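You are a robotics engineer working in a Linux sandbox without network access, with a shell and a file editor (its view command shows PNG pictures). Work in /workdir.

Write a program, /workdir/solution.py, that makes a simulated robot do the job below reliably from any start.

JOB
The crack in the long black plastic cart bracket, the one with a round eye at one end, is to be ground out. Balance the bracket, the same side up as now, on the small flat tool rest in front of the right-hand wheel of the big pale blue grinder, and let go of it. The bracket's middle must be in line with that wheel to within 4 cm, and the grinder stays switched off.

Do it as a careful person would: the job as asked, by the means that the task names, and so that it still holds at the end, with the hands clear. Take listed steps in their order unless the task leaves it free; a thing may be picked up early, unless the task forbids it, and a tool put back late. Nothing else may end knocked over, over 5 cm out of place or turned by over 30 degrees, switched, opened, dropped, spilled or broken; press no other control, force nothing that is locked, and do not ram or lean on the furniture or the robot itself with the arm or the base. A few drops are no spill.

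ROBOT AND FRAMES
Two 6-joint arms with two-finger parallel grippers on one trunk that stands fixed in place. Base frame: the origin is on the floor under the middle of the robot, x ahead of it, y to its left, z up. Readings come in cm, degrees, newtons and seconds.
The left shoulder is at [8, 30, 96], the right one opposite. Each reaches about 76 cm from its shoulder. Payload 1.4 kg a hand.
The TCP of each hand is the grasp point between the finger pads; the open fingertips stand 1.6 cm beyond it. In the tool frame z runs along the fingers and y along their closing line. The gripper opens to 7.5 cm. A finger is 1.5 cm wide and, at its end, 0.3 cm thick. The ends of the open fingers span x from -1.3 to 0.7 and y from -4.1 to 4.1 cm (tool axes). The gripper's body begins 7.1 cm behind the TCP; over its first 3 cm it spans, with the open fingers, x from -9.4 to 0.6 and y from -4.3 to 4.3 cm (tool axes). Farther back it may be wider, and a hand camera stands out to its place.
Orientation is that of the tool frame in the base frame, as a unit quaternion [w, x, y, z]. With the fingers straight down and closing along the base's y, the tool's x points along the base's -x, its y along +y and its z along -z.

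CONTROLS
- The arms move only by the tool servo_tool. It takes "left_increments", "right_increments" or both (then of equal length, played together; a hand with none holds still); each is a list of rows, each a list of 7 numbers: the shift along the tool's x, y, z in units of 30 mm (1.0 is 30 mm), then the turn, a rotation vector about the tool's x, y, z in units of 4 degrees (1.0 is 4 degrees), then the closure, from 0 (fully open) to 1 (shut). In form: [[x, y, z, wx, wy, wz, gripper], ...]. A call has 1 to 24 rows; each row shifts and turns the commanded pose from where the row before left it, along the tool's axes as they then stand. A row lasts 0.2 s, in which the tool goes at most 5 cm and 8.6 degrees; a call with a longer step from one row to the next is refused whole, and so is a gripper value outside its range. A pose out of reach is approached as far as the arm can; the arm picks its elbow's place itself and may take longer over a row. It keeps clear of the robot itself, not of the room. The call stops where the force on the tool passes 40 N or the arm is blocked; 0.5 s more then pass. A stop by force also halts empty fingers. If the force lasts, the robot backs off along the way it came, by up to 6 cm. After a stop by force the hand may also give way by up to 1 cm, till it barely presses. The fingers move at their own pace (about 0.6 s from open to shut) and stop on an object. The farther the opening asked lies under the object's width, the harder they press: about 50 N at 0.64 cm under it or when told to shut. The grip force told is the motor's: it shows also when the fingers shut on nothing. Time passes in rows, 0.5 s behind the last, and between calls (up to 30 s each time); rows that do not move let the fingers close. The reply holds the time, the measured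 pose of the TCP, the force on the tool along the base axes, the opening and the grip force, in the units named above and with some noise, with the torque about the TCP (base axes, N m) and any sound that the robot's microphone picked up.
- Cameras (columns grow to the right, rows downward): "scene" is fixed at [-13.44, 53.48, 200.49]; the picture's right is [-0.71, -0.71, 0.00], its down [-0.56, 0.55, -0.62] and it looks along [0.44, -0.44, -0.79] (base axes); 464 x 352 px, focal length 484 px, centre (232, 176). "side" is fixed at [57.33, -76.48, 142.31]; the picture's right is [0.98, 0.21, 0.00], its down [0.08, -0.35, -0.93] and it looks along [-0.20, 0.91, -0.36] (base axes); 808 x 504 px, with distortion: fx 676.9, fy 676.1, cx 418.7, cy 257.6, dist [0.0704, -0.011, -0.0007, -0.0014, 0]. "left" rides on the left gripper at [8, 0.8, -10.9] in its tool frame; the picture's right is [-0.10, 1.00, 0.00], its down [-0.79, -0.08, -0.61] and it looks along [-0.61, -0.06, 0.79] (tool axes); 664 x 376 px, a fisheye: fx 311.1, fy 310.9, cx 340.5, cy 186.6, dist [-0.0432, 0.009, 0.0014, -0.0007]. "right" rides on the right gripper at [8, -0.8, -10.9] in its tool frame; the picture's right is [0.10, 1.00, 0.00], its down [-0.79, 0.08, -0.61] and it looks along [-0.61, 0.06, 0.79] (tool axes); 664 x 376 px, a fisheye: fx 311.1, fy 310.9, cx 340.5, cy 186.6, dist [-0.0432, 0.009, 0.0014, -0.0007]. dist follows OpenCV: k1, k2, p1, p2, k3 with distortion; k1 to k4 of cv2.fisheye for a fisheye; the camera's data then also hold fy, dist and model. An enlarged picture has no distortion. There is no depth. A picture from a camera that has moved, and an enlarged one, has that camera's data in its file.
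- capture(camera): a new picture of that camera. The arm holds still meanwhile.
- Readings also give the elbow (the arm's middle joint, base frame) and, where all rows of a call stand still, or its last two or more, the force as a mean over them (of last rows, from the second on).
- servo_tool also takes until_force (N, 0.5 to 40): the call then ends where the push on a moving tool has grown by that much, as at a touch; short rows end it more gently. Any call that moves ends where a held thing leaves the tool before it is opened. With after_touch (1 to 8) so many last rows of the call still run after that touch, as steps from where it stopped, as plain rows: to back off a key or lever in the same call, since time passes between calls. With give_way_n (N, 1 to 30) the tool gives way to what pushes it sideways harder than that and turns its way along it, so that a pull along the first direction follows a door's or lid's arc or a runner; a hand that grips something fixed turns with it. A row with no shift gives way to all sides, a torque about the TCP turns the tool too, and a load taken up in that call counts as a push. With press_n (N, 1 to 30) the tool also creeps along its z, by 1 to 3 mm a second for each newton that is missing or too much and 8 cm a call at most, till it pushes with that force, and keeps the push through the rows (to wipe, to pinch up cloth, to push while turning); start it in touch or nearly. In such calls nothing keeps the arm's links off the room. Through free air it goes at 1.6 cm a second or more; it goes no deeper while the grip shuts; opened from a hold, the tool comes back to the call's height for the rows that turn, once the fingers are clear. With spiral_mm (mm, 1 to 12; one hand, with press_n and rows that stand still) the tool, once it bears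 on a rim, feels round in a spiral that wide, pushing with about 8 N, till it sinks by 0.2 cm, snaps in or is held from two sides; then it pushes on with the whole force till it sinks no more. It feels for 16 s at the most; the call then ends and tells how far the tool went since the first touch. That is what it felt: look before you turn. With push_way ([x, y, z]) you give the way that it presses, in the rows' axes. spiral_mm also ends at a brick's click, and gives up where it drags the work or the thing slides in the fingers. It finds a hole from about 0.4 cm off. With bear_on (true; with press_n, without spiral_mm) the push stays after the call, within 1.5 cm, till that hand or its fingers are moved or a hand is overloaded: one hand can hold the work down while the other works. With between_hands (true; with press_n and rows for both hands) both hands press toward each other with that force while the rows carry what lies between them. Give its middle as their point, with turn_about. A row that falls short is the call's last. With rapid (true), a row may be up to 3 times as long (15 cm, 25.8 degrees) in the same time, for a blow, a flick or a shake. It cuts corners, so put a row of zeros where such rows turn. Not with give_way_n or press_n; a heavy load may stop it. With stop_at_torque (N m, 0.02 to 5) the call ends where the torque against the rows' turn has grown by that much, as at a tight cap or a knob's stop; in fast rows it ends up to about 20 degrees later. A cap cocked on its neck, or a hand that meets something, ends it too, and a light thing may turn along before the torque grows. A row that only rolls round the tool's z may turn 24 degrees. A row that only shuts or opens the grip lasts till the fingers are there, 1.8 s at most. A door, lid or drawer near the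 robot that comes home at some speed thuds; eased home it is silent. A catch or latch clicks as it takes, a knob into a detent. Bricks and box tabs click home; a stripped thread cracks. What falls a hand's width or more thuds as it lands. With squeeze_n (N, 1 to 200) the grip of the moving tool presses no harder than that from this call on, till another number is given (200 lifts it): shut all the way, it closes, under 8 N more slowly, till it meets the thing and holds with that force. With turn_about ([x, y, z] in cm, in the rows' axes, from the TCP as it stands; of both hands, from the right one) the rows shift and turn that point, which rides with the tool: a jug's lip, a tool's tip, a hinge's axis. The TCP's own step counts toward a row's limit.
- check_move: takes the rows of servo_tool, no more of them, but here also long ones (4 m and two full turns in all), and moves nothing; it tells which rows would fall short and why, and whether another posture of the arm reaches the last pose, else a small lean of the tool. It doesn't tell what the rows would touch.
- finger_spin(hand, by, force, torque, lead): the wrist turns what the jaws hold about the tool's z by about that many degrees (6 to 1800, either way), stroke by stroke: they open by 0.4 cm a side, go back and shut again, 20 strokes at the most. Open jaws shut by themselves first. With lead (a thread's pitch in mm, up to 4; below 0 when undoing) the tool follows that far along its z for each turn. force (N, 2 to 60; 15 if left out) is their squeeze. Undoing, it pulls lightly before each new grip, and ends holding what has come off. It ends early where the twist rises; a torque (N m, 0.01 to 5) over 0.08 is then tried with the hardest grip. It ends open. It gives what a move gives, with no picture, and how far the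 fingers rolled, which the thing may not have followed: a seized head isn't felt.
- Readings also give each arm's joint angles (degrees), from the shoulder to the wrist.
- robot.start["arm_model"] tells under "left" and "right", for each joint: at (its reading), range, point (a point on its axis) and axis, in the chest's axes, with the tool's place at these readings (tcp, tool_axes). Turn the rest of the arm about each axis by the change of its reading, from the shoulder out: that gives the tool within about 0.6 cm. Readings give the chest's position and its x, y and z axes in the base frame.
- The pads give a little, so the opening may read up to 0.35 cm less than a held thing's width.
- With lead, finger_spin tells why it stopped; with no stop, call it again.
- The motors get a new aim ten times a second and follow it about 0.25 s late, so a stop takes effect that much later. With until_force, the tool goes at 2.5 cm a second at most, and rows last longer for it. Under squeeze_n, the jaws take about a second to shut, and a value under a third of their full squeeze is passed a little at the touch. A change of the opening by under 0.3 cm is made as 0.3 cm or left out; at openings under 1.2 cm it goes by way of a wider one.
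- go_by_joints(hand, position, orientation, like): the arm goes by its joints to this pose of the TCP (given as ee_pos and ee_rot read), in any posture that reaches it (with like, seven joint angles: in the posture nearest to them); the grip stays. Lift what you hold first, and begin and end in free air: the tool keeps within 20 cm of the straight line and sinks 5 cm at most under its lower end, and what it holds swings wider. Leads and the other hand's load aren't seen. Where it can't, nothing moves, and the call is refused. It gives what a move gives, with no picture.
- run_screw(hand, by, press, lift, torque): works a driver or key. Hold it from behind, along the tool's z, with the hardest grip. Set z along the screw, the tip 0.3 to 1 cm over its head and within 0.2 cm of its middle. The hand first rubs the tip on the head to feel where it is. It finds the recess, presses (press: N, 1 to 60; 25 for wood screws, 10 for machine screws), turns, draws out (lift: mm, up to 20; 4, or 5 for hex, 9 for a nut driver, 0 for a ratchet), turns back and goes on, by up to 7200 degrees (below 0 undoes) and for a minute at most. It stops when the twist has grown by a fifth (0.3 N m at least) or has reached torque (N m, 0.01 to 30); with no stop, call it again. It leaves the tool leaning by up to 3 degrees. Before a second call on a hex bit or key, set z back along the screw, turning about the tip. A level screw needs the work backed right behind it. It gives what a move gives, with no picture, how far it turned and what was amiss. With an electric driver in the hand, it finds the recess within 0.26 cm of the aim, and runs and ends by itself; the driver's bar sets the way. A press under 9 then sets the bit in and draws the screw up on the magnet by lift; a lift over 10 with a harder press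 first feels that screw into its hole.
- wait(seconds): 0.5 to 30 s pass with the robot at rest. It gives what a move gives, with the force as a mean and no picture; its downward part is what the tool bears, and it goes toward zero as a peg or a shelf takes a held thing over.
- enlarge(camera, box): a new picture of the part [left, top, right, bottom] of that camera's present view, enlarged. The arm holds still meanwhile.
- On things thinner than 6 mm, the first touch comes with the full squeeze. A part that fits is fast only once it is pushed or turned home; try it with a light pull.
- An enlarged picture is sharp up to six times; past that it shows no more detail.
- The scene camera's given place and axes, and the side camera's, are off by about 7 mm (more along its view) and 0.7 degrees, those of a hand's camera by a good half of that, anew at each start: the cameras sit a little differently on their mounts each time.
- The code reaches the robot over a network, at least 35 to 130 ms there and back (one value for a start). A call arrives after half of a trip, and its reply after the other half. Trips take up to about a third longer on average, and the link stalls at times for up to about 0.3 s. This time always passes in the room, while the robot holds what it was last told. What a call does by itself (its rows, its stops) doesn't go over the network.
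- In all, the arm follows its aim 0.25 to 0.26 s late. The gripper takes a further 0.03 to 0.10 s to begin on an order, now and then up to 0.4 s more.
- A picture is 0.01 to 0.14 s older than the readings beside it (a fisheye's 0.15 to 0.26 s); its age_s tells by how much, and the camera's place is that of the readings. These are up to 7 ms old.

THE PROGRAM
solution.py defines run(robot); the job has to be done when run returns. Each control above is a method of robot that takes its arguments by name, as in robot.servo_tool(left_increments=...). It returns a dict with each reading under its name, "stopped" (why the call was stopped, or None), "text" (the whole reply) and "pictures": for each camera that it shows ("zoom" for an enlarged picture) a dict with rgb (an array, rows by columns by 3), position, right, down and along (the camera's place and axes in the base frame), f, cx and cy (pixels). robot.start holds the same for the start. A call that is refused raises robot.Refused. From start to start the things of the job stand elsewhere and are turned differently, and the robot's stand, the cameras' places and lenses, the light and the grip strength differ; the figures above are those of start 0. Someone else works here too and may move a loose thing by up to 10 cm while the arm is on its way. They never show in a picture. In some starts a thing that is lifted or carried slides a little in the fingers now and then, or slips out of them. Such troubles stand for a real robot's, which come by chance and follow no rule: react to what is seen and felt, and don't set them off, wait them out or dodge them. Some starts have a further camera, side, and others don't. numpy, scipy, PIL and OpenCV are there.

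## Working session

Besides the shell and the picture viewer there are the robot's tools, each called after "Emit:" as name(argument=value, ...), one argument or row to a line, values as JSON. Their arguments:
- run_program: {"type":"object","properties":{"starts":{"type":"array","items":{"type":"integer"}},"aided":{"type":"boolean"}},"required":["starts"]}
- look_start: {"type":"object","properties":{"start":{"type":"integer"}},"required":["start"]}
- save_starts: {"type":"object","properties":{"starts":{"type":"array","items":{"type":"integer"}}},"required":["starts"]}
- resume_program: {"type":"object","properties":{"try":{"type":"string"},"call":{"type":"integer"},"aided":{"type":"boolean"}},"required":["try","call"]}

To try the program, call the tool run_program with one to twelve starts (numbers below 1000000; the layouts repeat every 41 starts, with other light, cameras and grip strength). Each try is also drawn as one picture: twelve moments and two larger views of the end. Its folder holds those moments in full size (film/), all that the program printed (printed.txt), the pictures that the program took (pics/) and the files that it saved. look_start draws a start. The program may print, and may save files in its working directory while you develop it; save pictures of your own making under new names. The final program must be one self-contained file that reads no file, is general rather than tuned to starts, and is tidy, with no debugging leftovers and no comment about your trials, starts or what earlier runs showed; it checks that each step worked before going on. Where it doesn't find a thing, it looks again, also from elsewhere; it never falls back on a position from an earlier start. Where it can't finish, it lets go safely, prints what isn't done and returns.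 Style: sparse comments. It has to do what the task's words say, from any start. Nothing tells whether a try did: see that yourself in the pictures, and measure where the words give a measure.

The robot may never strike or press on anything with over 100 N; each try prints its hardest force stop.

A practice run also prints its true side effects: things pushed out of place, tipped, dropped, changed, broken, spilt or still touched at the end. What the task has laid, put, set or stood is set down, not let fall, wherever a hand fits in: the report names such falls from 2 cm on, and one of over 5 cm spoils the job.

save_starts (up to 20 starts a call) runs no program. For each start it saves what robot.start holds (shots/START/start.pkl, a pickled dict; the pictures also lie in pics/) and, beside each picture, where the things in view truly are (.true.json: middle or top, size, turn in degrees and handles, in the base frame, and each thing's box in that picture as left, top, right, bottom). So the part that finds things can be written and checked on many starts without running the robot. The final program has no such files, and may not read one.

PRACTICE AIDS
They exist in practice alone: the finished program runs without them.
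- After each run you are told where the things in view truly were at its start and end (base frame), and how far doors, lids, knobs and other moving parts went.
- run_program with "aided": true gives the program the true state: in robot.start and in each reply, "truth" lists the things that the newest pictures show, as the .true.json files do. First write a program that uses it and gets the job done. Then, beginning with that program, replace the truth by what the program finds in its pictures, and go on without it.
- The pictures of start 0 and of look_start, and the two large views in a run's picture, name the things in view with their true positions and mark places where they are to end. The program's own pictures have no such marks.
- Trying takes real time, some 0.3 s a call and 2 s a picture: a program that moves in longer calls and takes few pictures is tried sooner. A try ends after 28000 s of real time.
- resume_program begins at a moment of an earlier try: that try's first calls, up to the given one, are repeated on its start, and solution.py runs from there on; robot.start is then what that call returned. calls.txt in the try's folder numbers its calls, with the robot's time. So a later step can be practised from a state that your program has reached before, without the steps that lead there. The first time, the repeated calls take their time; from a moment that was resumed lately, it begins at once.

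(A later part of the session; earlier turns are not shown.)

Emit:
run_program(
  starts=[9,7,15,3,20,23],
  aided=true,
)

```text
start 9: the program ran to its end; ended at 94 s after 88 calls; force stops 0; side effects: none; picture: runs/012_start9/film.png
truly, at the start (base frame, cm): cracked cart bracket middle [55.3, 5.9, 91.9], turned 88.0 degrees; drill bit middle [54.8, -28.1, 90.2], turned 6.0 degrees; drill bit middle [55.0, -28.7, 90.2], turned 6.0 degrees; drill bit middle [55.1, -29.4, 90.2], turned 6.0 degrees; drill bit middle [55.2, -30.0, 90.2], turned 6.0 degrees; drill bit middle [55.3, -30.7, 90.2], turned 6.0 degrees; drill bit middle [55.4, -31.4, 90.2], turned 6.0 degrees; drill bit middle [55.6, -32.0, 90.2], turned 6.0 degrees; plastic offcut middle [61.0, -31.9, 90.2], turned -122.0 degrees; thread die middle [59.4, -43.5, 90.4], turned -90.0 degrees; backing pad middle [58.5, -12.1, 91.2], turned -90.0 degrees; hex nut middle [66.1, -30.2, 90.9], turned 17.0 degrees; shallow tin middle [67.0, -29.4, 91.5], turned -90.0 degrees; tap wrench middle [63.7, -43.8, 91.9], turned -60.0 degrees; big grinder switch middle [57.3, 12.5, 94.2], turned to -25.0 degrees (shut -25.0, open 25.0); brass cap middle [72.4, -23.9, 90.4], turned -90.0 degrees
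truly, at the end (base frame, cm): cracked cart bracket middle [53.7, 11.4, 91.9], turned 88.0 degrees; big grinder switch middle [57.3, 12.5, 94.2], turned to -25.0 degrees (shut -25.0, open 25.0); backing pad middle [58.5, -12.1, 91.2], turned -90.0 degrees; coarse grinding wheel middle [67.0, -8.0, 106.2], turned to 0.0 degrees (shut 0.0, open 360.0); gusset plate middle [70.5, -14.0, 90.1], turned -50.0 degrees; big grinder right eye shield middle [66.1, -8.0, 119.9], turned to 160.0 degrees (shut -48.0, open 160.0); solder spool middle [75.2, -18.7, 91.5], turned -55.0 degrees; drill bit middle [54.8, -28.1, 90.2], turned 6.0 degrees; drill bit middle [55.0, -28.7, 90.2], turned 6.0 degrees; big grinder cord middle [83.0, 18.9, 92.1]; drill bit middle [55.1, -29.4, 90.2], turned 6.0 degrees; brass cap middle [72.4, -23.9, 90.4], turned -90.0 degrees; drill bit middle [55.2, -30.0, 90.2], turned 6.0 degrees; drill bit middle [55.3, -30.7, 90.2], turned 6.0 degrees; hex nut middle [68.6, -27.9, 90.9], turned -165.0 degrees; drill bit middle [55.4, -31.4, 90.2], turned 6.0 degrees
truly, parts that move: big grinder switch turns from -25 (shut) to 25 (open) degrees: -25 at the start, -25 to -25 on the way, -25 at the end; big grinder left eye shield turns from -48 (shut) to 160 (open) degrees: -48 at the start, -48 to -48 on the way, -48 at the end; fine grinding wheel turns from 0 (shut) to 360 (open) degrees: 0 at the start, 0 to 0 on the way, 0 at the end; coarse grinding wheel turns from 0 (shut) to 360 (open) degrees: 0 at the start, 0 to 0 on the way, 0 at the end; big grinder right eye shield turns from -48 (shut) to 160 (open) degrees: 160 at the start, 160 to 160 on the way, 160 at the end; small grinding wheel turns from 0 (shut) to 360 (open) degrees: 0 at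 the start, 0 to 0 on the way, 0 at the end
the right arm was stopped: stopped in row 5 (right hand): the held thing left the tool; the commanded pose is now the measured one

start 7: the program ran to its end; ended at 84 s after 69 calls; force stops 0; side effects: none; picture: runs/012_start7/film.png
truly, at the start (base frame, cm): cracked cart bracket middle [54.6, 22.4, 91.9], turned 86.0 degrees; drill bit middle [55.6, -27.0, 90.2], turned 6.0 degrees; drill bit middle [55.4, -26.4, 90.2], turned 6.0 degrees; drill bit middle [55.3, -25.7, 90.2], turned 6.0 degrees; drill bit middle [55.2, -25.0, 90.2], turned 6.0 degrees; drill bit middle [55.1, -24.4, 90.2], turned 6.0 degrees; drill bit middle [55.0, -23.7, 90.2], turned 6.0 degrees; drill bit middle [54.8, -23.1, 90.2], turned 6.0 degrees; thread die middle [59.4, -38.5, 90.4], turned -90.0 degrees; plastic offcut middle [61.0, -26.9, 90.2], turned -122.0 degrees; big grinder switch middle [57.3, 17.5, 94.2], turned to -25.0 degrees (shut -25.0, open 25.0); tap wrench middle [63.7, -38.8, 91.9], turned -60.0 degrees; hex nut middle [66.1, -25.2, 90.9], turned 17.0 degrees; shallow tin middle [67.0, -24.4, 91.5], turned -90.0 degrees; washer middle [68.2, -24.1, 90.5], turned -149.0 degrees; backing pad middle [58.5, -7.1, 91.2], turned -90.0 degrees
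truly, at the end (base frame, cm): cracked cart bracket middle [54.5, -2.2, 105.3], turned 91.0 degrees; big grinder switch middle [57.3, 17.5, 94.2], turned to -25.0 degrees (shut -25.0, open 25.0); backing pad middle [58.5, -7.1, 91.2], turned -90.0 degrees; big grinder left eye shield middle [56.3, 42.0, 114.5], turned to -48.0 degrees (shut -48.0, open 160.0); coarse grinding wheel middle [67.0, -3.0, 106.2], turned to 0.0 degrees (shut 0.0, open 360.0); big grinder right eye shield middle [66.1, -3.0, 119.9], turned to 160.0 degrees (shut -48.0, open 160.0); fine grinding wheel middle [67.0, 42.0, 106.2], turned to 0.0 degrees (shut 0.0, open 360.0); drill bit middle [54.8, -23.1, 90.2], turned 6.0 degrees; drill bit middle [55.0, -23.7, 90.2], turned 6.0 degrees; drill bit middle [55.1, -24.4, 90.2], turned 6.0 degrees; drill bit middle [55.2, -25.0, 90.2], turned 6.0 degrees; drill bit middle [55.3, -25.7, 90.2], turned 6.0 degrees; drill bit middle [55.4, -26.4, 90.2], turned 6.0 degrees; small grinding wheel middle [63.5, 56.8, 103.0], turned to 0.0 degrees (shut 0.0, open 360.0); drill bit middle [55.6, -27.0, 90.2], turned 6.0 degrees; gusset plate middle [70.5, -9.0, 90.1], turned -50.0 degrees
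truly, parts that move: big grinder switch turns from -25 (shut) to 25 (open) degrees: -25 at the start, -25 to -25 on the way, -25 at the end; big grinder left eye shield turns from -48 (shut) to 160 (open) degrees: -48 at the start, -48 to -48 on the way, -48 at the end; fine grinding wheel turns from 0 (shut) to 360 (open) degrees: 0 at the start, 0 to 0 on the way, 0 at the end; small grinding wheel turns from 0 (shut) to 360 (open) degrees: 0 at the start, 0 to 0 on the way, 0 at the end; coarse grinding wheel turns from 0 (shut) to 360 (open) degrees: 0 at the start, 0 to 0 on the way, 0 at the end; big grinder right eye shield turns from -48 (shut) to 160 (open) degrees: 160 at the start, 160 to 160 on the way, 160 at the end; small grinder right eye shield turns from -48 (shut) to 160 (open) degrees: 160 at the start, 160 to 160 on the way, 160 at the end; small grinder switch turns from -25 (shut) to 25 (open) degrees: -25 at the start, -25 to -25 on the way, -25 at the end

start 15: the program ran to its end; ended at 95 s after 77 calls; force stops 0; side effects: none; picture: runs/012_start15/film.png
truly, at the start (base frame, cm): cracked cart bracket middle [59.0, 6.2, 91.9], turned -94.0 degrees; drill bit middle [59.8, -33.1, 90.2], turned 6.0 degrees; drill bit middle [60.0, -33.7, 90.2], turned 6.0 degrees; drill bit middle [60.1, -34.4, 90.2], turned 6.0 degrees; drill bit middle [60.2, -35.0, 90.2], turned 6.0 degrees; drill bit middle [60.3, -35.7, 90.2], turned 6.0 degrees; drill bit middle [60.4, -36.4, 90.2], turned 6.0 degrees; drill bit middle [60.6, -37.0, 90.2], turned 6.0 degrees; backing pad middle [63.5, -17.1, 91.2], turned -90.0 degrees; plastic offcut middle [66.0, -36.9, 90.2], turned -122.0 degrees; thread die middle [64.4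, -48.5, 90.4], turned -90.0 degrees; hex nut middle [71.1, -35.2, 90.9], turned 17.0 degrees; big grinder switch middle [62.3, 7.5, 94.2], turned to -25.0 degrees (shut -25.0, open 25.0); shallow tin middle [72.0, -34.4, 91.5], turned -90.0 degrees; big grinder left eye shield middle [61.3, 32.0, 114.5], turned to -48.0 degrees (shut -48.0, open 160.0); tap wrench middle [68.7, -48.8, 91.9], turned -60.0 degrees
truly, at the end (base frame, cm): cracked cart bracket middle [59.4, -13.9, 105.3], turned -90.0 degrees; backing pad middle [63.5, -17.1, 91.2], turned -90.0 degrees; big grinder switch middle [62.3, 7.5, 94.2], turned to -25.0 degrees (shut -25.0, open 25.0); coarse grinding wheel middle [72.0, -13.0, 106.2], turned to 0.0 degrees (shut 0.0, open 360.0); big grinder right eye shield middle [71.1, -13.0, 119.9], turned to 160.0 degrees (shut -48.0, open 160.0); drill bit middle [59.8, -33.1, 90.2], turned 6.0 degrees; drill bit middle [60.0, -33.7, 90.2], turned 6.0 degrees; drill bit middle [60.1, -34.4, 90.2], turned 6.0 degrees; big grinder left eye shield middle [61.3, 32.0, 114.5], turned to -48.0 degrees (shut -48.0, open 160.0); drill bit middle [60.2, -35.0, 90.2], turned 6.0 degrees; drill bit middle [60.3, -35.7, 90.2], turned 6.0 degrees; drill bit middle [60.4, -36.4, 90.2], turned 6.0 degrees; drill bit middle [60.6, -37.0, 90.2], turned 6.0 degrees; gusset plate middle [75.5, -19.0, 90.1], turned -50.0 degrees; plastic offcut middle [66.0, -36.9, 90.2], turned -122.0 degrees; small grinding wheel middle [68.5, 46.8, 103.0], turned to 0.0 degrees (shut 0.0, open 360.0)
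truly, parts that move: big grinder switch turns from -25 (shut) to 25 (open) degrees: -25 at the start, -25 to -25 on the way, -25 at the end; big grinder left eye shield turns from -48 (shut) to 160 (open) degrees: -48 at the start, -48 to -48 on the way, -48 at the end; small grinding wheel turns from 0 (shut) to 360 (open) degrees: 0 at the start, 0 to 0 on the way, 0 at the end; small grinder switch turns from -25 (shut) to 25 (open) degrees: -25 at the start, -25 to -25 on the way, -25 at the end; fine grinding wheel turns from 0 (shut) to 360 (open) degrees: 0 at the start, 0 to 0 on the way, 0 at the end; small grinder right eye shield turns from -48 (shut) to 160 (open) degrees: 160 at the start, 160 to 160 on the way, 160 at the end; coarse grinding wheel turns from 0 (shut) to 360 (open) degrees: 0 at the start, 0 to 0 on the way, 0 at the end; big grinder right eye shield turns from -48 (shut) to 160 (open) degrees: 160 at the start, 160 to 160 on the way, 160 at the end

start 3: the program ran to its end; ended at 127 s after 116 calls; force stops 0; side effects: none; picture: runs/012_start3/film.png
truly, at the start (base frame, cm): cracked cart bracket middle [49.7, 6.6, 91.9], turned 92.0 degrees; drill bit middle [49.8, -28.1, 90.2], turned 6.0 degrees; drill bit middle [50.4, -31.4, 90.2], turned 6.0 degrees; drill bit middle [50.6, -32.0, 90.2], turned 6.0 degrees; plastic offcut middle [56.0, -31.9, 90.2], turned -122.0 degrees; thread die middle [54.4, -43.5, 90.4], turned -90.0 degrees; hex nut middle [61.1, -30.2, 90.9], turned 17.0 degrees; backing pad middle [53.5, -12.1, 91.2], turned -90.0 degrees; shallow tin middle [62.0, -29.4, 91.5], turned -90.0 degrees; tap wrench middle [58.7, -43.8, 91.9], turned -60.0 degrees; big grinder switch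 middle [52.3, 12.5, 94.2], turned to -25.0 degrees (shut -25.0, open 25.0); brass cap middle [67.4, -23.9, 90.4], turned -90.0 degrees; gusset plate middle [65.5, -14.0, 90.1], turned -50.0 degrees; steel shim middle [68.6, -42.0, 90.1], turned -66.0 degrees; solder spool middle [70.2, -18.7, 91.5], turned -55.0 degrees; big grinder left eye shield middle [51.3, 37.0, 114.5], turned to -48.0 degrees (shut -48.0, open 160.0)
truly, at the end (base frame, cm): cracked cart bracket middle [49.2, -7.6, 105.3], turned 90.0 degrees; big grinder switch middle [52.3, 12.5, 94.2], turned to -25.0 degrees (shut -25.0, open 25.0); backing pad middle [53.5, -12.1, 91.2], turned -90.0 degrees; coarse grinding wheel middle [62.0, -8.0, 106.2], turned to 0.0 degrees (shut 0.0, open 360.0); big grinder left eye shield middle [51.3, 37.0, 114.5], turned to -48.0 degrees (shut -48.0, open 160.0); big grinder right eye shield middle [61.1, -8.0, 119.9], turned to 160.0 degrees (shut -48.0, open 160.0); drill bit middle [49.8, -28.1, 90.2], turned 6.0 degrees; drill bit middle [50.0, -28.7, 90.2], turned 6.0 degrees; fine grinding wheel middle [62.0, 37.0, 106.2], turned to 0.0 degrees (shut 0.0, open 360.0); drill bit middle [50.1, -29.4, 90.2], turned 6.0 degrees; drill bit middle [50.2, -30.0, 90.2], turned 6.0 degrees; drill bit middle [50.3, -30.7, 90.2], turned 6.0 degrees; small grinding wheel middle [58.5, 51.8, 103.0], turned to 0.0 degrees (shut 0.0, open 360.0); drill bit middle [50.4, -31.4, 90.2], turned 6.0 degrees; drill bit middle [50.6, -32.0, 90.2], turned 6.0 degrees; small grinder switch middle [51.1, 64.6, 92.9], turned to -25.0 degrees (shut -25.0, open 25.0)
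truly, parts that move: big grinder switch turns from -25 (shut) to 25 (open) degrees: -25 at the start, -25 to -25 on the way, -25 at the end; big grinder left eye shield turns from -48 (shut) to 160 (open) degrees: -48 at the start, -48 to -48 on the way, -48 at the end; fine grinding wheel turns from 0 (shut) to 360 (open) degrees: 0 at the start, 0 to 0 on the way, 0 at the end; small grinding wheel turns from 0 (shut) to 360 (open) degrees: 0 at the start, 0 to 0 on the way, 0 at the end; small grinder switch turns from -25 (shut) to 25 (open) degrees: -25 at the start, -25 to -25 on the way, -25 at the end; small grinder right eye shield turns from -48 (shut) to 160 (open) degrees: 160 at the start, 160 to 160 on the way, 160 at the end; coarse grinding wheel turns from 0 (shut) to 360 (open) degrees: 0 at the start, 0 to 0 on the way, 0 at the end; big grinder right eye shield turns from -48 (shut) to 160 (open) degrees: 160 at the start, 160 to 160 on the way, 160 at the end

start 20: the program ran to its end; ended at 94 s after 79 calls; force stops 0; side effects: none; picture: runs/012_start20/film.png
truly, at the start (base frame, cm): cracked cart bracket middle [54.0, 12.4, 91.9], turned -94.0 degrees; drill bit middle [55.6, -27.0, 90.2], turned 6.0 degrees; drill bit middle [55.4, -26.4, 90.2], turned 6.0 degrees; drill bit middle [55.3, -25.7, 90.2], turned 6.0 degrees; drill bit middle [55.2, -25.0, 90.2], turned 6.0 degrees; drill bit middle [55.1, -24.4, 90.2], turned 6.0 degrees; drill bit middle [55.0, -23.7, 90.2], turned 6.0 degrees; drill bit middle [54.8, -23.1, 90.2], turned 6.0 degrees; plastic offcut middle [61.0, -26.9, 90.2], turned -122.0 degrees; thread die middle [59.4, -38.5, 90.4], turned -90.0 degrees; big grinder switch middle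 [57.3, 17.5, 94.2], turned to -25.0 degrees (shut -25.0, open 25.0); tap wrench middle [63.7, -38.8, 91.9], turned -60.0 degrees; shallow tin middle [67.0, -24.4, 91.5], turned -90.0 degrees; backing pad middle [58.5, -7.1, 91.2], turned -90.0 degrees; big grinder left eye shield middle [56.3, 42.0, 114.5], turned to -48.0 degrees (shut -48.0, open 160.0); fine grinding wheel middle [67.0, 42.0, 106.2], turned to 0.0 degrees (shut 0.0, open 360.0)
truly, at the end (base frame, cm): cracked cart bracket middle [54.2, -3.8, 105.3], turned -90.0 degrees; backing pad middle [58.5, -7.1, 91.2], turned -90.0 degrees; big grinder left eye shield middle [56.3, 42.0, 114.5], turned to -48.0 degrees (shut -48.0, open 160.0); big grinder switch middle [57.3, 17.5, 94.2], turned to -25.0 degrees (shut -25.0, open 25.0); coarse grinding wheel middle [67.0, -3.0, 106.2], turned to 0.0 degrees (shut 0.0, open 360.0); big grinder right eye shield middle [66.1, -3.0, 119.9], turned to 160.0 degrees (shut -48.0, open 160.0); drill bit middle [54.8, -23.1, 90.2], turned 6.0 degrees; drill bit middle [55.0, -23.7, 90.2], turned 6.0 degrees; drill bit middle [55.1, -24.4, 90.2], turned 6.0 degrees; drill bit middle [55.2, -25.0, 90.2], turned 6.0 degrees; drill bit middle [55.3, -25.7, 90.2], turned 6.0 degrees; drill bit middle [55.4, -26.4, 90.2], turned 6.0 degrees; drill bit middle [55.6, -27.0, 90.2], turned 6.0 degrees; fine grinding wheel middle [67.0, 42.0, 106.2], turned to 0.0 degrees (shut 0.0, open 360.0); gusset plate middle [70.5, -9.0, 90.1], turned -50.0 degrees; plastic offcut middle [61.0, -26.9, 90.2], turned -122.0 degrees
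truly, parts that move: big grinder switch turns from -25 (shut) to 25 (open) degrees: -25 at the start, -25 to -25 on the way, -25 at the end; big grinder left eye shield turns from -48 (shut) to 160 (open) degrees: -48 at the start, -48 to -48 on the way, -48 at the end; fine grinding wheel turns from 0 (shut) to 360 (open) degrees: 0 at the start, 0 to 0 on the way, 0 at the end; small grinding wheel turns from 0 (shut) to 360 (open) degrees: 0 at the start, 0 to 0 on the way, 0 at the end; big grinder right eye shield turns from -48 (shut) to 160 (open) degrees: 160 at the start, 160 to 160 on the way, 160 at the end; coarse grinding wheel turns from 0 (shut) to 360 (open) degrees: 0 at the start, 0 to 0 on the way, 0 at the end; small grinder right eye shield turns from -48 (shut) to 160 (open) degrees: 160 at the start, 160 to 160 on the way, 160 at the end

start 23: the program ran to its end; ended at 99 s after 83 calls; force stops 0; side effects: none; picture: runs/012_start23/film.png
truly, at the start (base frame, cm): cracked cart bracket middle [49.0, 8.1, 91.9], turned -90.0 degrees; drill bit middle [49.8, -28.1, 90.2], turned 6.0 degrees; drill bit middle [50.0, -28.7, 90.2], turned 6.0 degrees; drill bit middle [50.1, -29.4, 90.2], turned 6.0 degrees; drill bit middle [50.2, -30.0, 90.2], turned 6.0 degrees; drill bit middle [50.3, -30.7, 90.2], turned 6.0 degrees; drill bit middle [50.4, -31.4, 90.2], turned 6.0 degrees; drill bit middle [50.6, -32.0, 90.2], turned 6.0 degrees; plastic offcut middle [56.0, -31.9, 90.2], turned -122.0 degrees; thread die middle [54.4, -43.5, 90.4], turned -90.0 degrees; hex nut middle [61.1, -30.2, 90.9], turned 17.0 degrees; shallow tin middle [62.0, -29.4, 91.5], turned -90.0 degrees; backing pad middle [53.5, -12.1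, 91.2], turned -90.0 degrees; washer middle [63.2, -29.1, 90.5], turned -149.0 degrees; tap wrench middle [58.7, -43.8, 91.9], turned -60.0 degrees; hex nut middle [63.6, -27.9, 90.9], turned -165.0 degrees
truly, at the end (base frame, cm): cracked cart bracket middle [49.6, -8.5, 105.3], turned -93.0 degrees; big grinder left eye shield middle [51.3, 37.0, 114.5], turned to -48.0 degrees (shut -48.0, open 160.0); backing pad middle [53.5, -12.1, 91.2], turned -90.0 degrees; big grinder switch middle [52.3, 12.5, 94.2], turned to -25.0 degrees (shut -25.0, open 25.0); coarse grinding wheel middle [62.0, -8.0, 106.2], turned to 0.0 degrees (shut 0.0, open 360.0); big grinder right eye shield middle [61.1, -8.0, 119.9], turned to 160.0 degrees (shut -48.0, open 160.0); fine grinding wheel middle [62.0, 37.0, 106.2], turned to 0.0 degrees (shut 0.0, open 360.0); drill bit middle [49.8, -28.1, 90.2], turned 6.0 degrees; drill bit middle [50.0, -28.7, 90.2], turned 6.0 degrees; drill bit middle [50.1, -29.4, 90.2], turned 6.0 degrees; drill bit middle [50.2, -30.0, 90.2], turned 6.0 degrees; small grinding wheel middle [58.5, 51.8, 103.0], turned to 0.0 degrees (shut 0.0, open 360.0); drill bit middle [50.3, -30.7, 90.2], turned 6.0 degrees; drill bit middle [50.4, -31.4, 90.2], turned 6.0 degrees; small grinder right eye shield middle [57.9, 51.8, 112.7], turned to 160.0 degrees (shut -48.0, open 160.0); drill bit middle [50.6, -32.0, 90.2], turned 6.0 degrees
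truly, parts that move: big grinder switch turns from -25 (shut) to 25 (open) degrees: -25 at the start, -25 to -25 on the way, -25 at the end; big grinder left eye shield turns from -48 (shut) to 160 (open) degrees: -48 at the start, -48 to -48 on the way, -48 at the end; fine grinding wheel turns from 0 (shut) to 360 (open) degrees: 0 at the start, 0 to 0 on the way, 0 at the end; coarse grinding wheel turns from 0 (shut) to 360 (open) degrees: 0 at the start, 0 to 0 on the way, 0 at the end; big grinder right eye shield turns from -48 (shut) to 160 (open) degrees: 160 at the start, 160 to 160 on the way, 160 at the end; small grinding wheel turns from 0 (shut) to 360 (open) degrees: 0 at the start, 0 to 0 on the way, 0 at the end; small grinder switch turns from -25 (shut) to 25 (open) degrees: -25 at the start, -25 to -25 on the way, -25 at the end; small grinder right eye shield turns from -48 (shut) to 160 (open) degrees: 160 at the start, 160 to 160 on the way, 160 at the end
```

```bash
cd /workdir; wc -l src/*; cat src/a_geom.py src/b_model.py src/c_view.py
```

```text
   99 src/a_geom.py
  105 src/b_model.py
   91 src/c_view.py
  117 src/d_search.py
   76 src/e_arm.py
  171 src/f_job.py
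    1 src/mk.sh
   31 src/show.py
   17 src/t1.py
   12 src/t2.py
   35 src/z_dev.py
  755 total
"""Balance the cracked cart bracket on the tool rest of the big grinder's right-hand wheel.

The bracket is pinched lengthwise by the top of its eye. Every move is steered by fitting
outline models of the grinder and the bracket to the hand camera's picture. Lengths are in cm.
The grinder's frame lies on the bench under the middle of its motor, x away from the robot.
The bracket's frame lies under the middle of its eye, x toward its tail.
"""
import cv2
import numpy as np
from numpy.linalg import inv, norm
from scipy.spatial import ConvexHull
from scipy.spatial.transform import Rotation as Rot

X, Y, Z = np.eye(3)


def pose(R=np.eye(3), t=(0, 0, 0)):
    T = np.zeros(np.shape(R)[:-2] + (4, 4))
    T[..., :3, :3], T[..., :3, 3], T[..., 3, 3] = R, t, 1
    return T


def nudge(x):
    """The pose, or poses, given by a shift and a rotation vector in degrees."""
    x = np.array(x, float)
    return pose(Rot.from_rotvec(x[..., 3:], degrees=True).as_matrix(), x[..., :3])


def apply(T, P):
    return P @ np.swapaxes(T[..., :3, :3], -1, -2) + T[..., None, :3, 3]


def point(T, p):
    return T[:3, :3] @ p + T[:3, 3]


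def unit(v):
    return v / np.maximum(norm(v, axis=-1, keepdims=True), 1e-9)


def heading(T):
    return np.degrees(np.arctan2(T[1, 0], T[0, 0]))


def aim(tilt, azimuth=0.0):
    """Tool axes with level jaws, the fingers raised by tilt from straight down."""
    return Rot.from_euler('yz', [180 - tilt, azimuth], degrees=True).as_matrix()


class Shape:
    """Edge samples to look for, and convex solids that can hide them."""

    def __init__(self):
        self.edges, self.rods, self.solids = [], [], []

    def line(self, a, b, n, tag=None):
        a, b = np.array(a, float), np.array(b, float)
        self.edges.append((np.linspace(a, b, 2 * n + 1)[1::2], np.tile(unit(b - a), (n, 1)), tag))

    def arc(self, centre, u, v, r, start, end, n, tag=None):
        a = np.radians(np.linspace(start, end, 2 * n + 1)[1::2, None])
        self.edges.append((centre + r * (np.cos(a) * u + np.sin(a) * v), np.cos(a) * v - np.sin(a) * u, tag))

    def rod(self, a, b, r, n, tag=None):
        self.rods.append((np.array(a, float), np.array(b, float), r, n, tag))

    def solid(self, corners):
        self.solids.append(np.unique(ConvexHull(corners).equations.round(5), axis=0))

    def block(self, xs, ys, zs, T=np.eye(4)):
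        self.solid(apply(T, np.array([[x, y, z] for x in xs for y in ys for z in zs], float)))

    def drum(self, a, b, r, far_r=None):
        turn = np.arange(24)[:, None] * np.pi / 12
        ring = np.cos(turn) * X + np.sin(turn) * np.cross(unit(b - a), X)
        self.solid(np.r_[a + r * ring, b + (far_r or r) * ring])

    def samples(self, eye):
        """Points and directions of all edges, with the rods' outlines as seen from eye."""
        found = list(self.edges)
        for a, b, r, n, tag in self.rods:
            along = unit(b - a)
            out = eye - a - along * ((eye - a) @ along)
            c = min(r / norm(out), 1.0)
            for side in (1, -1):
                rim = r * (c * unit(out) + side * np.sqrt(1 - c * c) * np.cross(along, unit(out)))
                found.append((np.linspace(a, b, 2 * n + 1)[1::2] + rim, np.tile(side * along, (n, 1)), tag))
        self.tags = np.concatenate([[e[2]] * len(e[0]) for e in found])
        return np.vstack([e[0] for e in found]), np.vstack([e[1] for e in found])

    def hides(self, eye, P, margin):
        hidden = np.zeros(len(P), bool)
        for faces in self.solids:
            rate = (P - eye) @ faces[:, :3].T
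            rate[np.abs(rate) < 1e-9] = 1e-9
            t = (margin - faces[:, :3] @ eye - faces[:, 3]) / rate
            hidden |= np.where(rate < 0, t, 0).max(1).clip(0) < np.where(rate > 0, t, 1).min(1).clip(None, 1)
        return hidden


BENCH_HEIGHT = 90.0
AXLE = 16.2 * Z
MOTOR_R, WHEEL_R, WHEEL_Y = 8.21, 10.0, -22.5
REST_X, REST_Y, REST_Z = (-14.78, -10.28), (-27.05, -18.0), 13.3
EYE_R, EYE_H = 2.4, 3.8
BAR_W, BAR_H, BAR_END = 1.48, 2.82, 17.8
MIDDLE, BALANCE = 7.7 * X, 6.5 * X
FINGERTIP = np.array([0.75, 0, 1.35])


def on_drum(angle, y, r=MOTOR_R):
    a = np.radians(angle)
    return AXLE + y * Y + r * (np.sin(a) * Z - np.cos(a) * X)


def grinder_shape():
    s = Shape()
    s.drum(AXLE - 10.5 * Y, AXLE + 10.5 * Y, MOTOR_R)
    s.rod(AXLE - 9.4 * Y, AXLE + 9.4 * Y, MOTOR_R, 12, 'motor')
    for k in (-1, 1):
        s.drum(AXLE + k * 10.5 * Y, AXLE + k * 20 * Y, 6.5, 4)
        s.drum(AXLE + (k * WHEEL_Y - 1.14) * Y, AXLE + (k * WHEEL_Y + 1.14) * Y, WHEEL_R)
        for side in (-1.14, 1.14):
            s.arc(AXLE + (k * WHEEL_Y + side) * Y, -X, Z, WHEEL_R, -15, 35, 10, 'wheel')

    # label
    for a, b in ((-7.8, 8.6), (51.2, 64.2), (93.7, 99.3)):
        for angle in (a, b):
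            s.line(on_drum(angle, -5.41), on_drum(angle, 5.78), 12, 'label%d' % angle)
        for y in (-5.41, 5.78):
            s.arc(AXLE + y * Y, -X, Z, MOTOR_R, a, b, 4, 'labelside')

    # foot plate, pedestal and switch
    s.block([-9.7, 9.7], [-10.92, 10.92], [0, 0.78])
    s.solid([[i * x, j * y, z] for i in (-1, 1) for j in (-1, 1) for x, y, z in ((7.95, 9.02, 0.78), (6.32, 7.31, 10))])
    s.block([-8.58, -6], [-3.93, -0.07], [2.21, 7.02])
    paddle = nudge([-8.6, -2, 4.7, 0, -25, 0])
    s.block([-2.42, 0], [-0.82, 0.82], [-0.31, 0.31], paddle)
    for k in (-1, 1):
        s.line([-9.7, -10.92, 0.39 + 0.39 * k], [-9.7, 10.92, 0.39 + 0.39 * k], 24, 'plate%d' % k)
        s.line([-9.7, 10.92 * k, 0], [0, 10.92 * k, 0], 8, 'plateside')
        s.line([-7.95, 9.02 * k, 0.78], [-6.32, 7.31 * k, 10], 10, 'ped')
        s.line([-8.58, -2 + 1.93 * k, 2.21], [-8.58, -2 + 1.93 * k, 7.02], 6, 'sw')
        s.line([-8.58, -3.93, 4.61 + 2.4 * k], [-8.58, -0.07, 4.61 + 2.4 * k], 5, 'sw')
        s.line(point(paddle, [-2.42, 0.82 * k, 0.31]), point(paddle, [-0.6, 0.82 * k, 0.31]), 4, 'paddle')
        s.line(point(paddle, [-2.42, -0.82, 0.31 * k]), point(paddle, [-2.42, 0.82, 0.31 * k]), 3, 'paddle')

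    # tool rests and spark deflector
    for xs, ys in ((REST_X, REST_Y), ((-14.56, -10.1), (18.05, 27.58))):
        zs = (REST_Z - 0.45, REST_Z)
        s.block(xs, ys, zs)
        for z in zs:
            for i in (0, 1):
                s.line([xs[i], ys[0], z], [xs[i], ys[1], z], 12, 'rest%d' % ys[0])
                s.line([xs[0], ys[i], z], [xs[1], ys[i], z], 6, 'rest%d' % ys[0])
    corners = [[x, WHEEL_Y + y, z] for x, y, z in ((-9.42, -2.48, 23.02), (-9.42, 2.48, 23.02), (-7.47, 2.48, 26.16), (-7.47, -2.48, 26.16))]
    for i in range(4):
        s.line(corners[i], corners[i - 1], 6, 'defl')

    # bench
    s.block([-15.7, 40], [-60, 60], [-3.57, -0.15])
    s.line([-15.7, -25, -3.57], [-15.7, 25, -3.57], 30, 'bench')
    return s


def bracket_shape():
    s = Shape()
    s.drum(0 * Z, EYE_H * Z, EYE_R)
    s.rod(0 * Z, EYE_H * Z, EYE_R, 8, 'eye')
    for z, r, n in ((0, EYE_R, 36), (EYE_H, EYE_R, 36), (EYE_H, 0.74, 12)):
        s.arc(z * Z, X, Y, r, 0, 360, n, 'ring%d%d' % (z, r))
    s.block([1.9, BAR_END], [-BAR_W, BAR_W], [0, BAR_H])
    for k in (-1, 1):
        s.line([BAR_END, k * BAR_W, 0], [BAR_END, k * BAR_W, BAR_H], 5, 'end')
        for z in (0, BAR_H):
            s.line([2.5, k * BAR_W, z], [BAR_END, k * BAR_W, z], 25, 'bar%d' % z)
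        s.block([2.4, 11], [0.95 * k, 1.25 * k], [BAR_H, 3.15])
        for y in (0.95, 1.25):
            s.line([2.5, k * y, 3.15], [11, k * y, 3.15], 10, 'rib')
    for z in (0, BAR_H):
        s.line([BAR_END, -BAR_W, z], [BAR_END, BAR_W, z], 5, 'end')
    return s


def gripper_shape(opening, outlined=False):
    """The fingers in the tool's frame: their outline, or else only what they hide."""
    s = Shape()
    for k in (-1, 1):
        y = k * opening / 2
        outer = [[0.77, y + k * t, z] for t, z in ((0.16, 1.23), (0.56, -1.1), (0.8, -1.8), (2.25, -5.3))]
        back = [[x, y, z] for x, z in ((-0.66, 1.4), (-1.63, 0.4), (-2.75, -1.4), (-3.65, -3))]
        if outlined:
            for path, counts in (([[0.77, y, 1.23]] + outer, (4, 10, 2, 10)), (back, (5, 6, 4))):
                for a, b, n in zip(path, path[1:], counts):
                    s.line(a, b, n)
        else:
            s.solid(outer + back + [[0.77, y, 1.23]] + [[x, y + k * t, -6.3] for x in (0.77, -6) for t in (0, 2.4)])
    if not outlined:
        s.block([-9.4, 1], [-6.5, 6.5], [-10, -6])
    return s


GRINDER, BRACKET = grinder_shape(), bracket_shape()


class View:
    """A picture with its lens."""

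    def __init__(self, picture):
        self.picture = picture
        self.pose = pose(np.c_[picture['right'], picture['down'], picture['along']], picture['position'])
        self.image = np.log(cv2.GaussianBlur(picture['rgb'].astype(np.float32), (0, 0), 0.8) + 20)
        self.fisheye = picture.get('model') == 'fisheye'

    def pixels(self, P):
        p = self.picture
        x, y, z = P[..., 0], P[..., 1], P[..., 2]
        if self.fisheye:
            r = np.maximum(np.hypot(x, y), 1e-9)
            a = np.arctan2(r, z)
            k = a * np.polyval([*p['dist'][::-1], 1], np.minimum(a * a, 2)) / r
        else:
            k = 1 / np.maximum(z, 1e-3)
            if 'dist' in p:
                k = k * np.polyval([p['dist'][1], p['dist'][0], 1], np.minimum((x * x + y * y) * k * k, 2))
        return np.stack([x * k * p['f'] + p['cx'] - 0.5, y * k * p.get('fy', p['f']) + p['cy'] - 0.5], -1)

    def inside(self, uv):
        p, (height, width) = self.picture, self.image.shape[:2]
        ok = (uv > 3).all(-1) & (uv < [width - 4, height - 4]).all(-1)
        return ok & (norm(uv - [p['cx'], p['cy']], axis=-1) < p['f']) if self.fisheye else ok

    def at(self, uv, image=None):
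        uv = uv.astype(np.float32)
        return cv2.remap(self.image if image is None else image, uv[..., 0], uv[..., 1], cv2.INTER_LINEAR, borderMode=cv2.BORDER_REPLICATE)

    def visible(self, shapes, poses, i):
        """The edge samples of shape i that no shape hides; poses are in the camera's frame."""
        P, along = shapes[i].samples(inv(poses[i])[:3, 3])
        seen = apply(poses[i], P)
        ok = self.inside(self.pixels(seen))
        for j, other in enumerate(shapes):
            back = inv(poses[j])
            ok[ok] = ~other.hides(back[:3, 3], apply(back, seen[ok]), -0.03 if j == i else 0.1)
        shapes[i].seen = ok
        return P[ok], along[ok]

    def across(self, P, ahead):
        uv = self.pixels(P)
        return uv, unit(self.pixels(ahead) - uv)[..., ::-1] * [1, -1]

    def edges_near(self, uv, normal, reach):
        """The strongest picture edges across each sample: their offsets in pixels and their weights."""
        s = np.arange(-reach - 1, reach + 1.1, 0.5)
        line = uv[:, None] + s[:, None] * normal[:, None]
        along = normal[:, None, ::-1] * [1, -1]
        profile = np.mean([self.at(line + k * along) for k in range(-2, 3)], 0)
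        slope = np.sqrt(np.mean((profile[:, 4:] - profile[:, :-4]) ** 2, -1)) / 2
        a, b, c = slope[:, :-2], slope[:, 1:-1], slope[:, 2:]
        peak = np.where((b > a) & (b >= c), b, 0)
        offset = s[3:-3] + 0.25 * (a - c) / np.minimum(a - 2 * b + c, -1e-9) * (peak > 0)
        best = np.argsort(-peak, 1)[:, :5]
        peak, offset = np.take_along_axis(peak, best, 1), np.take_along_axis(offset, best, 1)
        return offset, peak ** 2 / (peak ** 2 + 0.05 ** 2)

    def fit(self, shapes, place, sigma, start=None, spreads=(8, 5, 3, 2, 1.2, 1)):
        """Fit the parameters x of place(x), the shapes' poses, to the picture's edges.

        sigma is how far x may be from zero. Returns x and the share of each outline that was found.
        """
        sigma = np.array(sigma, float)
        x = np.zeros(len(sigma)) if start is None else np.array(start, float)
        used = [i for i, s in enumerate(shapes) if s.edges]
        for spread in spreads:
            seen = [self.visible(shapes, place(x), i) for i in used]
            owner = np.concatenate([np.full(len(P), i) for i, (P, _) in zip(used, seen)])
            if len(owner) < 10:
                return x, np.zeros(len(used))

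            def points(x, ahead=0.0):
                poses = place(x)
                return np.vstack([apply(poses[i], P + ahead * along) for i, (P, along) in zip(used, seen)])

            uv, normal = self.across(points(x), points(x, 0.05))
            offset, strength = self.edges_near(uv, normal, int(2.5 * spread + 1))
            J = np.stack([((self.pixels(points(x + 0.01 * e)) - uv) * normal).sum(1) / 0.01 for e in np.eye(len(x))], 1)
            first = x
            for _ in range(6):
                miss = offset - (J @ (x - first))[:, None]
                w = strength * np.exp(-0.5 * (miss / spread) ** 2)
                w /= w.sum(1, keepdims=True) + 0.15
                H = J.T @ (J * w.sum(1)[:, None]) / spread ** 2 + np.diag(sigma ** -2)
                x = x + np.linalg.solve(H, J.T @ (w * miss).sum(1) / spread ** 2 - x / sigma ** 2)
        return x, np.array([w[owner == i].sum() / max((owner == i).sum(), 30) for i in used])
```

```bash
cd /workdir; cat src/d_search.py src/e_arm.py
```

```text
def explore(score, reach, first, keep=30):
    """The best distinct parameter sets within +-reach, by a random search that narrows down."""
    rng = np.random.default_rng(0)
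    reach = np.array(reach, float)

    def ranked(x):
        value = np.concatenate([score(part) for part in np.array_split(x, len(x) // 2000 + 1)])
        order = np.argsort(-value)
        return x[order], value[order]

    x, value = ranked(rng.uniform(-1, 1, (first, len(reach))) * reach)
    x, value = x[:keep], value[:keep]
    for scatter in (0.12, 0.08, 0.05, 0.03, 0.02):
        trials = np.clip(x[:, None] + rng.normal(size=(keep, 60, len(reach))) * reach * scatter, -reach, reach)
        trials[:, 0] = x
        values = score(trials.reshape(-1, len(reach))).reshape(keep, 60)
        x, value = trials[np.arange(keep), values.argmax(1)], values.max(1)
    order = np.argsort(-value)
    return x[order], value[order]


def grinder_patches():
    """Points on the grinder with their log brightness and redness, relative to its pale blue paint."""
    def drum(angles, ys, r=MOTOR_R):
        return [on_drum(a, y, r) for a in angles for y in ys]

    pale = drum((15, 27, 40), np.linspace(-9, 9, 7)) + drum(np.linspace(-20, 100, 7), (-9.3, -7, 7, 9.3))
    return (
        (pale, 0, 0, 2),
        (drum((-4, 1, 6), np.linspace(-4.8, 5.2, 7)), -0.65, 0.9, 2),
        (drum((0, 25, 50, 75), (-12.5, 12.5), 6.3) + drum((0, 25, 50, 75), (-17, 17), 5.3), -1.0, 0.08, 1),
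        (drum((-5, 10, 25), (WHEEL_Y, -WHEEL_Y), WHEEL_R), 0, 0.08, 0.5),
        (drum((-65, -50, -35), (WHEEL_Y, -WHEEL_Y), 11.6), -1.3, 0.08, 0.5),
        ([[-7.5, y, z] for y in (-6, -5, 1.5, 4, 6) for z in (3.5, 6)], -0.15, 0, 0.5),
        ([[-8.6, y, z] for y in (-3.3, -0.7) for z in (5.5, 6.5)], -1.0, 0.08, 0.5),
        ([[-10.4, y, 4.2] for y in (-2.3, -1.7)], -0.1, 0.9, 0.3),
    )


def grinder_likeness(view, poses):
    """How well the picture's colours match the grinder at each of these poses in the camera's frame."""
    colour = np.dstack([view.image.mean(2), view.image[..., 0] - view.image[..., 1]])
    total, paint = 1, None
    for points, brightness, redness, weight in PATCHES:
        uv = view.pixels(apply(poses, np.array(points, float)))
        seen = view.at(uv, colour)
        if paint is None:
            paint = np.median(seen, 1, keepdims=True)
        miss = (seen - paint - [brightness, redness]) / [0.45, 0.06 + 0.4 * redness]
        total = total * (0.1 + (np.exp(-0.5 * (miss ** 2).sum(-1)) * view.inside(uv)).mean(1)) ** weight
    return total


def bracket_likeness(view, poses, outline, paint):
    """How well an outline of edges with an even, dark inside matches the picture at each of these poses."""
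    P, along = outline
    uv, normal = view.across(apply(poses, P), apply(poses, P + 0.05 * along))
    step = normal * 0.3 * view.picture['f'] / norm(poses[:, :3, 3], axis=1)[:, None, None]
    contrast = np.abs(view.at(uv + step) - view.at(uv - step)).mean(-1)
    edges = (contrast / (contrast + 0.2) * view.inside(uv)).mean(1)
    core = view.at(view.pixels(apply(poses, CORE))).mean(-1)
    shade = np.median(core, 1, keepdims=True)
    even = np.exp(-0.5 * ((core - shade) / 0.3) ** 2).mean(1)
    return edges * even * np.clip((paint - shade[:, 0]) / 0.5, 0.1, 1)


def find_grinder(view, hand):
    """The grinder's pose in the camera's frame, searched for all over the bench's height, or None."""
    def places(x):
        standing = nudge(np.c_[x[:, :3] + [70, 0, BENCH_HEIGHT], 0 * x[:, :2], x[:, 3]])
        return nudge(np.c_[0 * x[:, :3], x[:, 4], 0 * x[:, 4], x[:, 5]]) @ inv(view.pose) @ standing

    best, share = None, GRINDER_FOUND
    for G in places(explore(lambda x: grinder_likeness(view, places(x)), [25, 45, 2, 25, 5, 5], 40000)[0][:8]):
        def place(x):
            return G @ nudge(x), hand[1]

        x, (found,) = view.fit([GRINDER, hand[0]], place, [2] * 3 + [4] * 3, spreads=(10, 8, 6, 5, 4, 3, 2, 1.2, 1))
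        DEBUG.append(found)
        if found > share:
            best, share = place(x)[0], found
    return best


def find_bracket(view, G, hand):
    """The bracket's pose in the grinder's frame, lying on the bench or on the rest, and the share of it found."""
    paint = np.percentile(view.at(view.pixels(apply(G, np.array([PATCHES[0][0]])))).mean(-1), 75)
    eye = inv(G)[:3, 3]
    candidates = []
    for centre, reach in (([-11, 0, 0], [6, 30, 35]), ([-13, WHEEL_Y, REST_Z], [3, 7, 25])):
        for turn in (-90, 90):
            def places(x):
                return nudge(np.c_[x[:, :2], 0 * x, turn + x[:, 2]] + [*centre, 0, 0, 0]) @ pose(t=-MIDDLE)

            facing = inv(nudge([centre[0], eye[1], centre[2], 0, 0, turn]) @ pose(t=-MIDDLE))
            P, along = BRACKET.samples(point(facing, eye))
            shown = ~BRACKET.hides(point(facing, eye), P, -0.03)
            x, value = explore(lambda x: bracket_likeness(view, G @ places(x), (P[shown], along[shown]), paint), reach, 20 * np.prod(reach) // 15 + 500, 10)
            candidates += zip(value[:2], places(x[:2]))
    best, share = None, 0
    for value, B in candidates:
        def place(x):
            return G @ B @ nudge([x[0], x[1], 0, 0, 0, x[2]]), G, hand[1]

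        x, found = view.fit([BRACKET, GRINDER, hand[0]], place, [1, 1, 4], spreads=(4, 3, 2, 1.2, 1))
        DEBUG.append((value, found[0]))
        if found[0] * value > share:
            best, share = inv(G) @ place(x)[0], found[0] * value
    return best, share


PATCHES = grinder_patches()
CORE = np.array([[x, 0, 1.0] for x in np.linspace(-1.6, 17, 24)])
GRINDER_FOUND = 0.55
DEBUG = []


class Setback(Exception):
    pass


class Arm:
    """An arm with its camera. Its pose in the grinder's frame is the reading, corrected by the last picture."""

    def __init__(self, robot, name):
        self.robot, self.name, self.reply = robot, name, robot.start
        self.side = 1 if name == 'left' else -1
        self.closure = 0.0
        self.base, self.fix = np.eye(4), np.eye(4)
        self.mount = None

    def read(self, what):
        return np.array(self.reply[f'{self.name}_{what}'], float)

    @property
    def reading(self):
        return pose(Rot.from_quat(np.roll(self.read('ee_rot'), -1)).as_matrix(), self.read('ee_pos'))

    @property
    def tool(self):
        T = self.base @ self.reading
        return pose(self.fix[:3, :3] @ T[:3, :3], T[:3, 3] + self.fix[:3, 3])

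    def seen_at(self, tool):
        T = self.base @ self.reading
        self.fix = pose(tool[:3, :3] @ T[:3, :3].T, tool[:3, 3] - T[:3, 3])

    def rows(self, shift, turn, pace):
        """Rows for a straight shift and a turn, both in the tool's present axes."""
        n = int(max(1, np.ceil(norm(shift) / pace), np.ceil(norm(turn) / (2 * pace))))
        return [[*Rot.from_rotvec(-turn * i / n, degrees=True).apply(shift) / n / 3, *turn / n / 4, self.closure] for i in range(n)]

    def play(self, rows, **options):
        rows = np.array(rows, float).tolist()
        for i in range(0, len(rows), 24):
            self.reply = self.robot.servo_tool(**{self.name + '_increments': rows[i:i + 24]}, **options)
            if self.reply['stopped']:
                raise Setback(f"the {self.name} arm was stopped: {self.reply['stopped']}")

    def way_to(self, target):
        axes = (self.base @ self.reading)[:3, :3]
        turn = Rot.from_matrix(self.tool[:3, :3].T @ target[:3, :3]).as_rotvec(degrees=True)
        return axes.T @ (target - self.tool)[:3, 3], turn

    def go(self, target, pace=2.5):
        self.play(self.rows(*self.way_to(target), pace) + [[0] * 6 + [self.closure]] * 2)

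    def grip(self, closure, **options):
        self.closure = closure
        self.play([[0] * 6 + [closure]] * 5, **options)

    def reach(self, target):
        """Go to a pose near the body, given in the base frame."""
        step = inv(self.reading) @ target
        rows = self.rows(step[:3, 3], Rot.from_matrix(step[:3, :3]).as_rotvec(degrees=True), 2.5)
        self.play(rows + [[0] * 6 + [self.closure]] * 2)

    def park(self):
        self.reach(pose(aim(30), [27, 32 * self.side, 102]))

    def view(self):
        return View(self.robot.capture(camera=self.name)['pictures'][self.name])

    def calibrate(self):
        """Find how the camera sits on the hand from the outline of the open fingers."""
        view = View(self.robot.enlarge(camera=self.name, box=[160, 110, 520, 376])['pictures']['zoom'])
        nominal = inv(view.pose) @ self.reading
        fingers = gripper_shape(self.read('opening'), outlined=True)
        x, found = view.fit([fingers], lambda x: [nudge(x) @ nominal], [0.25] * 3 + [0.3] * 3, spreads=(12, 8, 5, 3, 2, 1.2, 1))
        self.mount = nudge(x) @ nominal
        note('calib', x, found)
```

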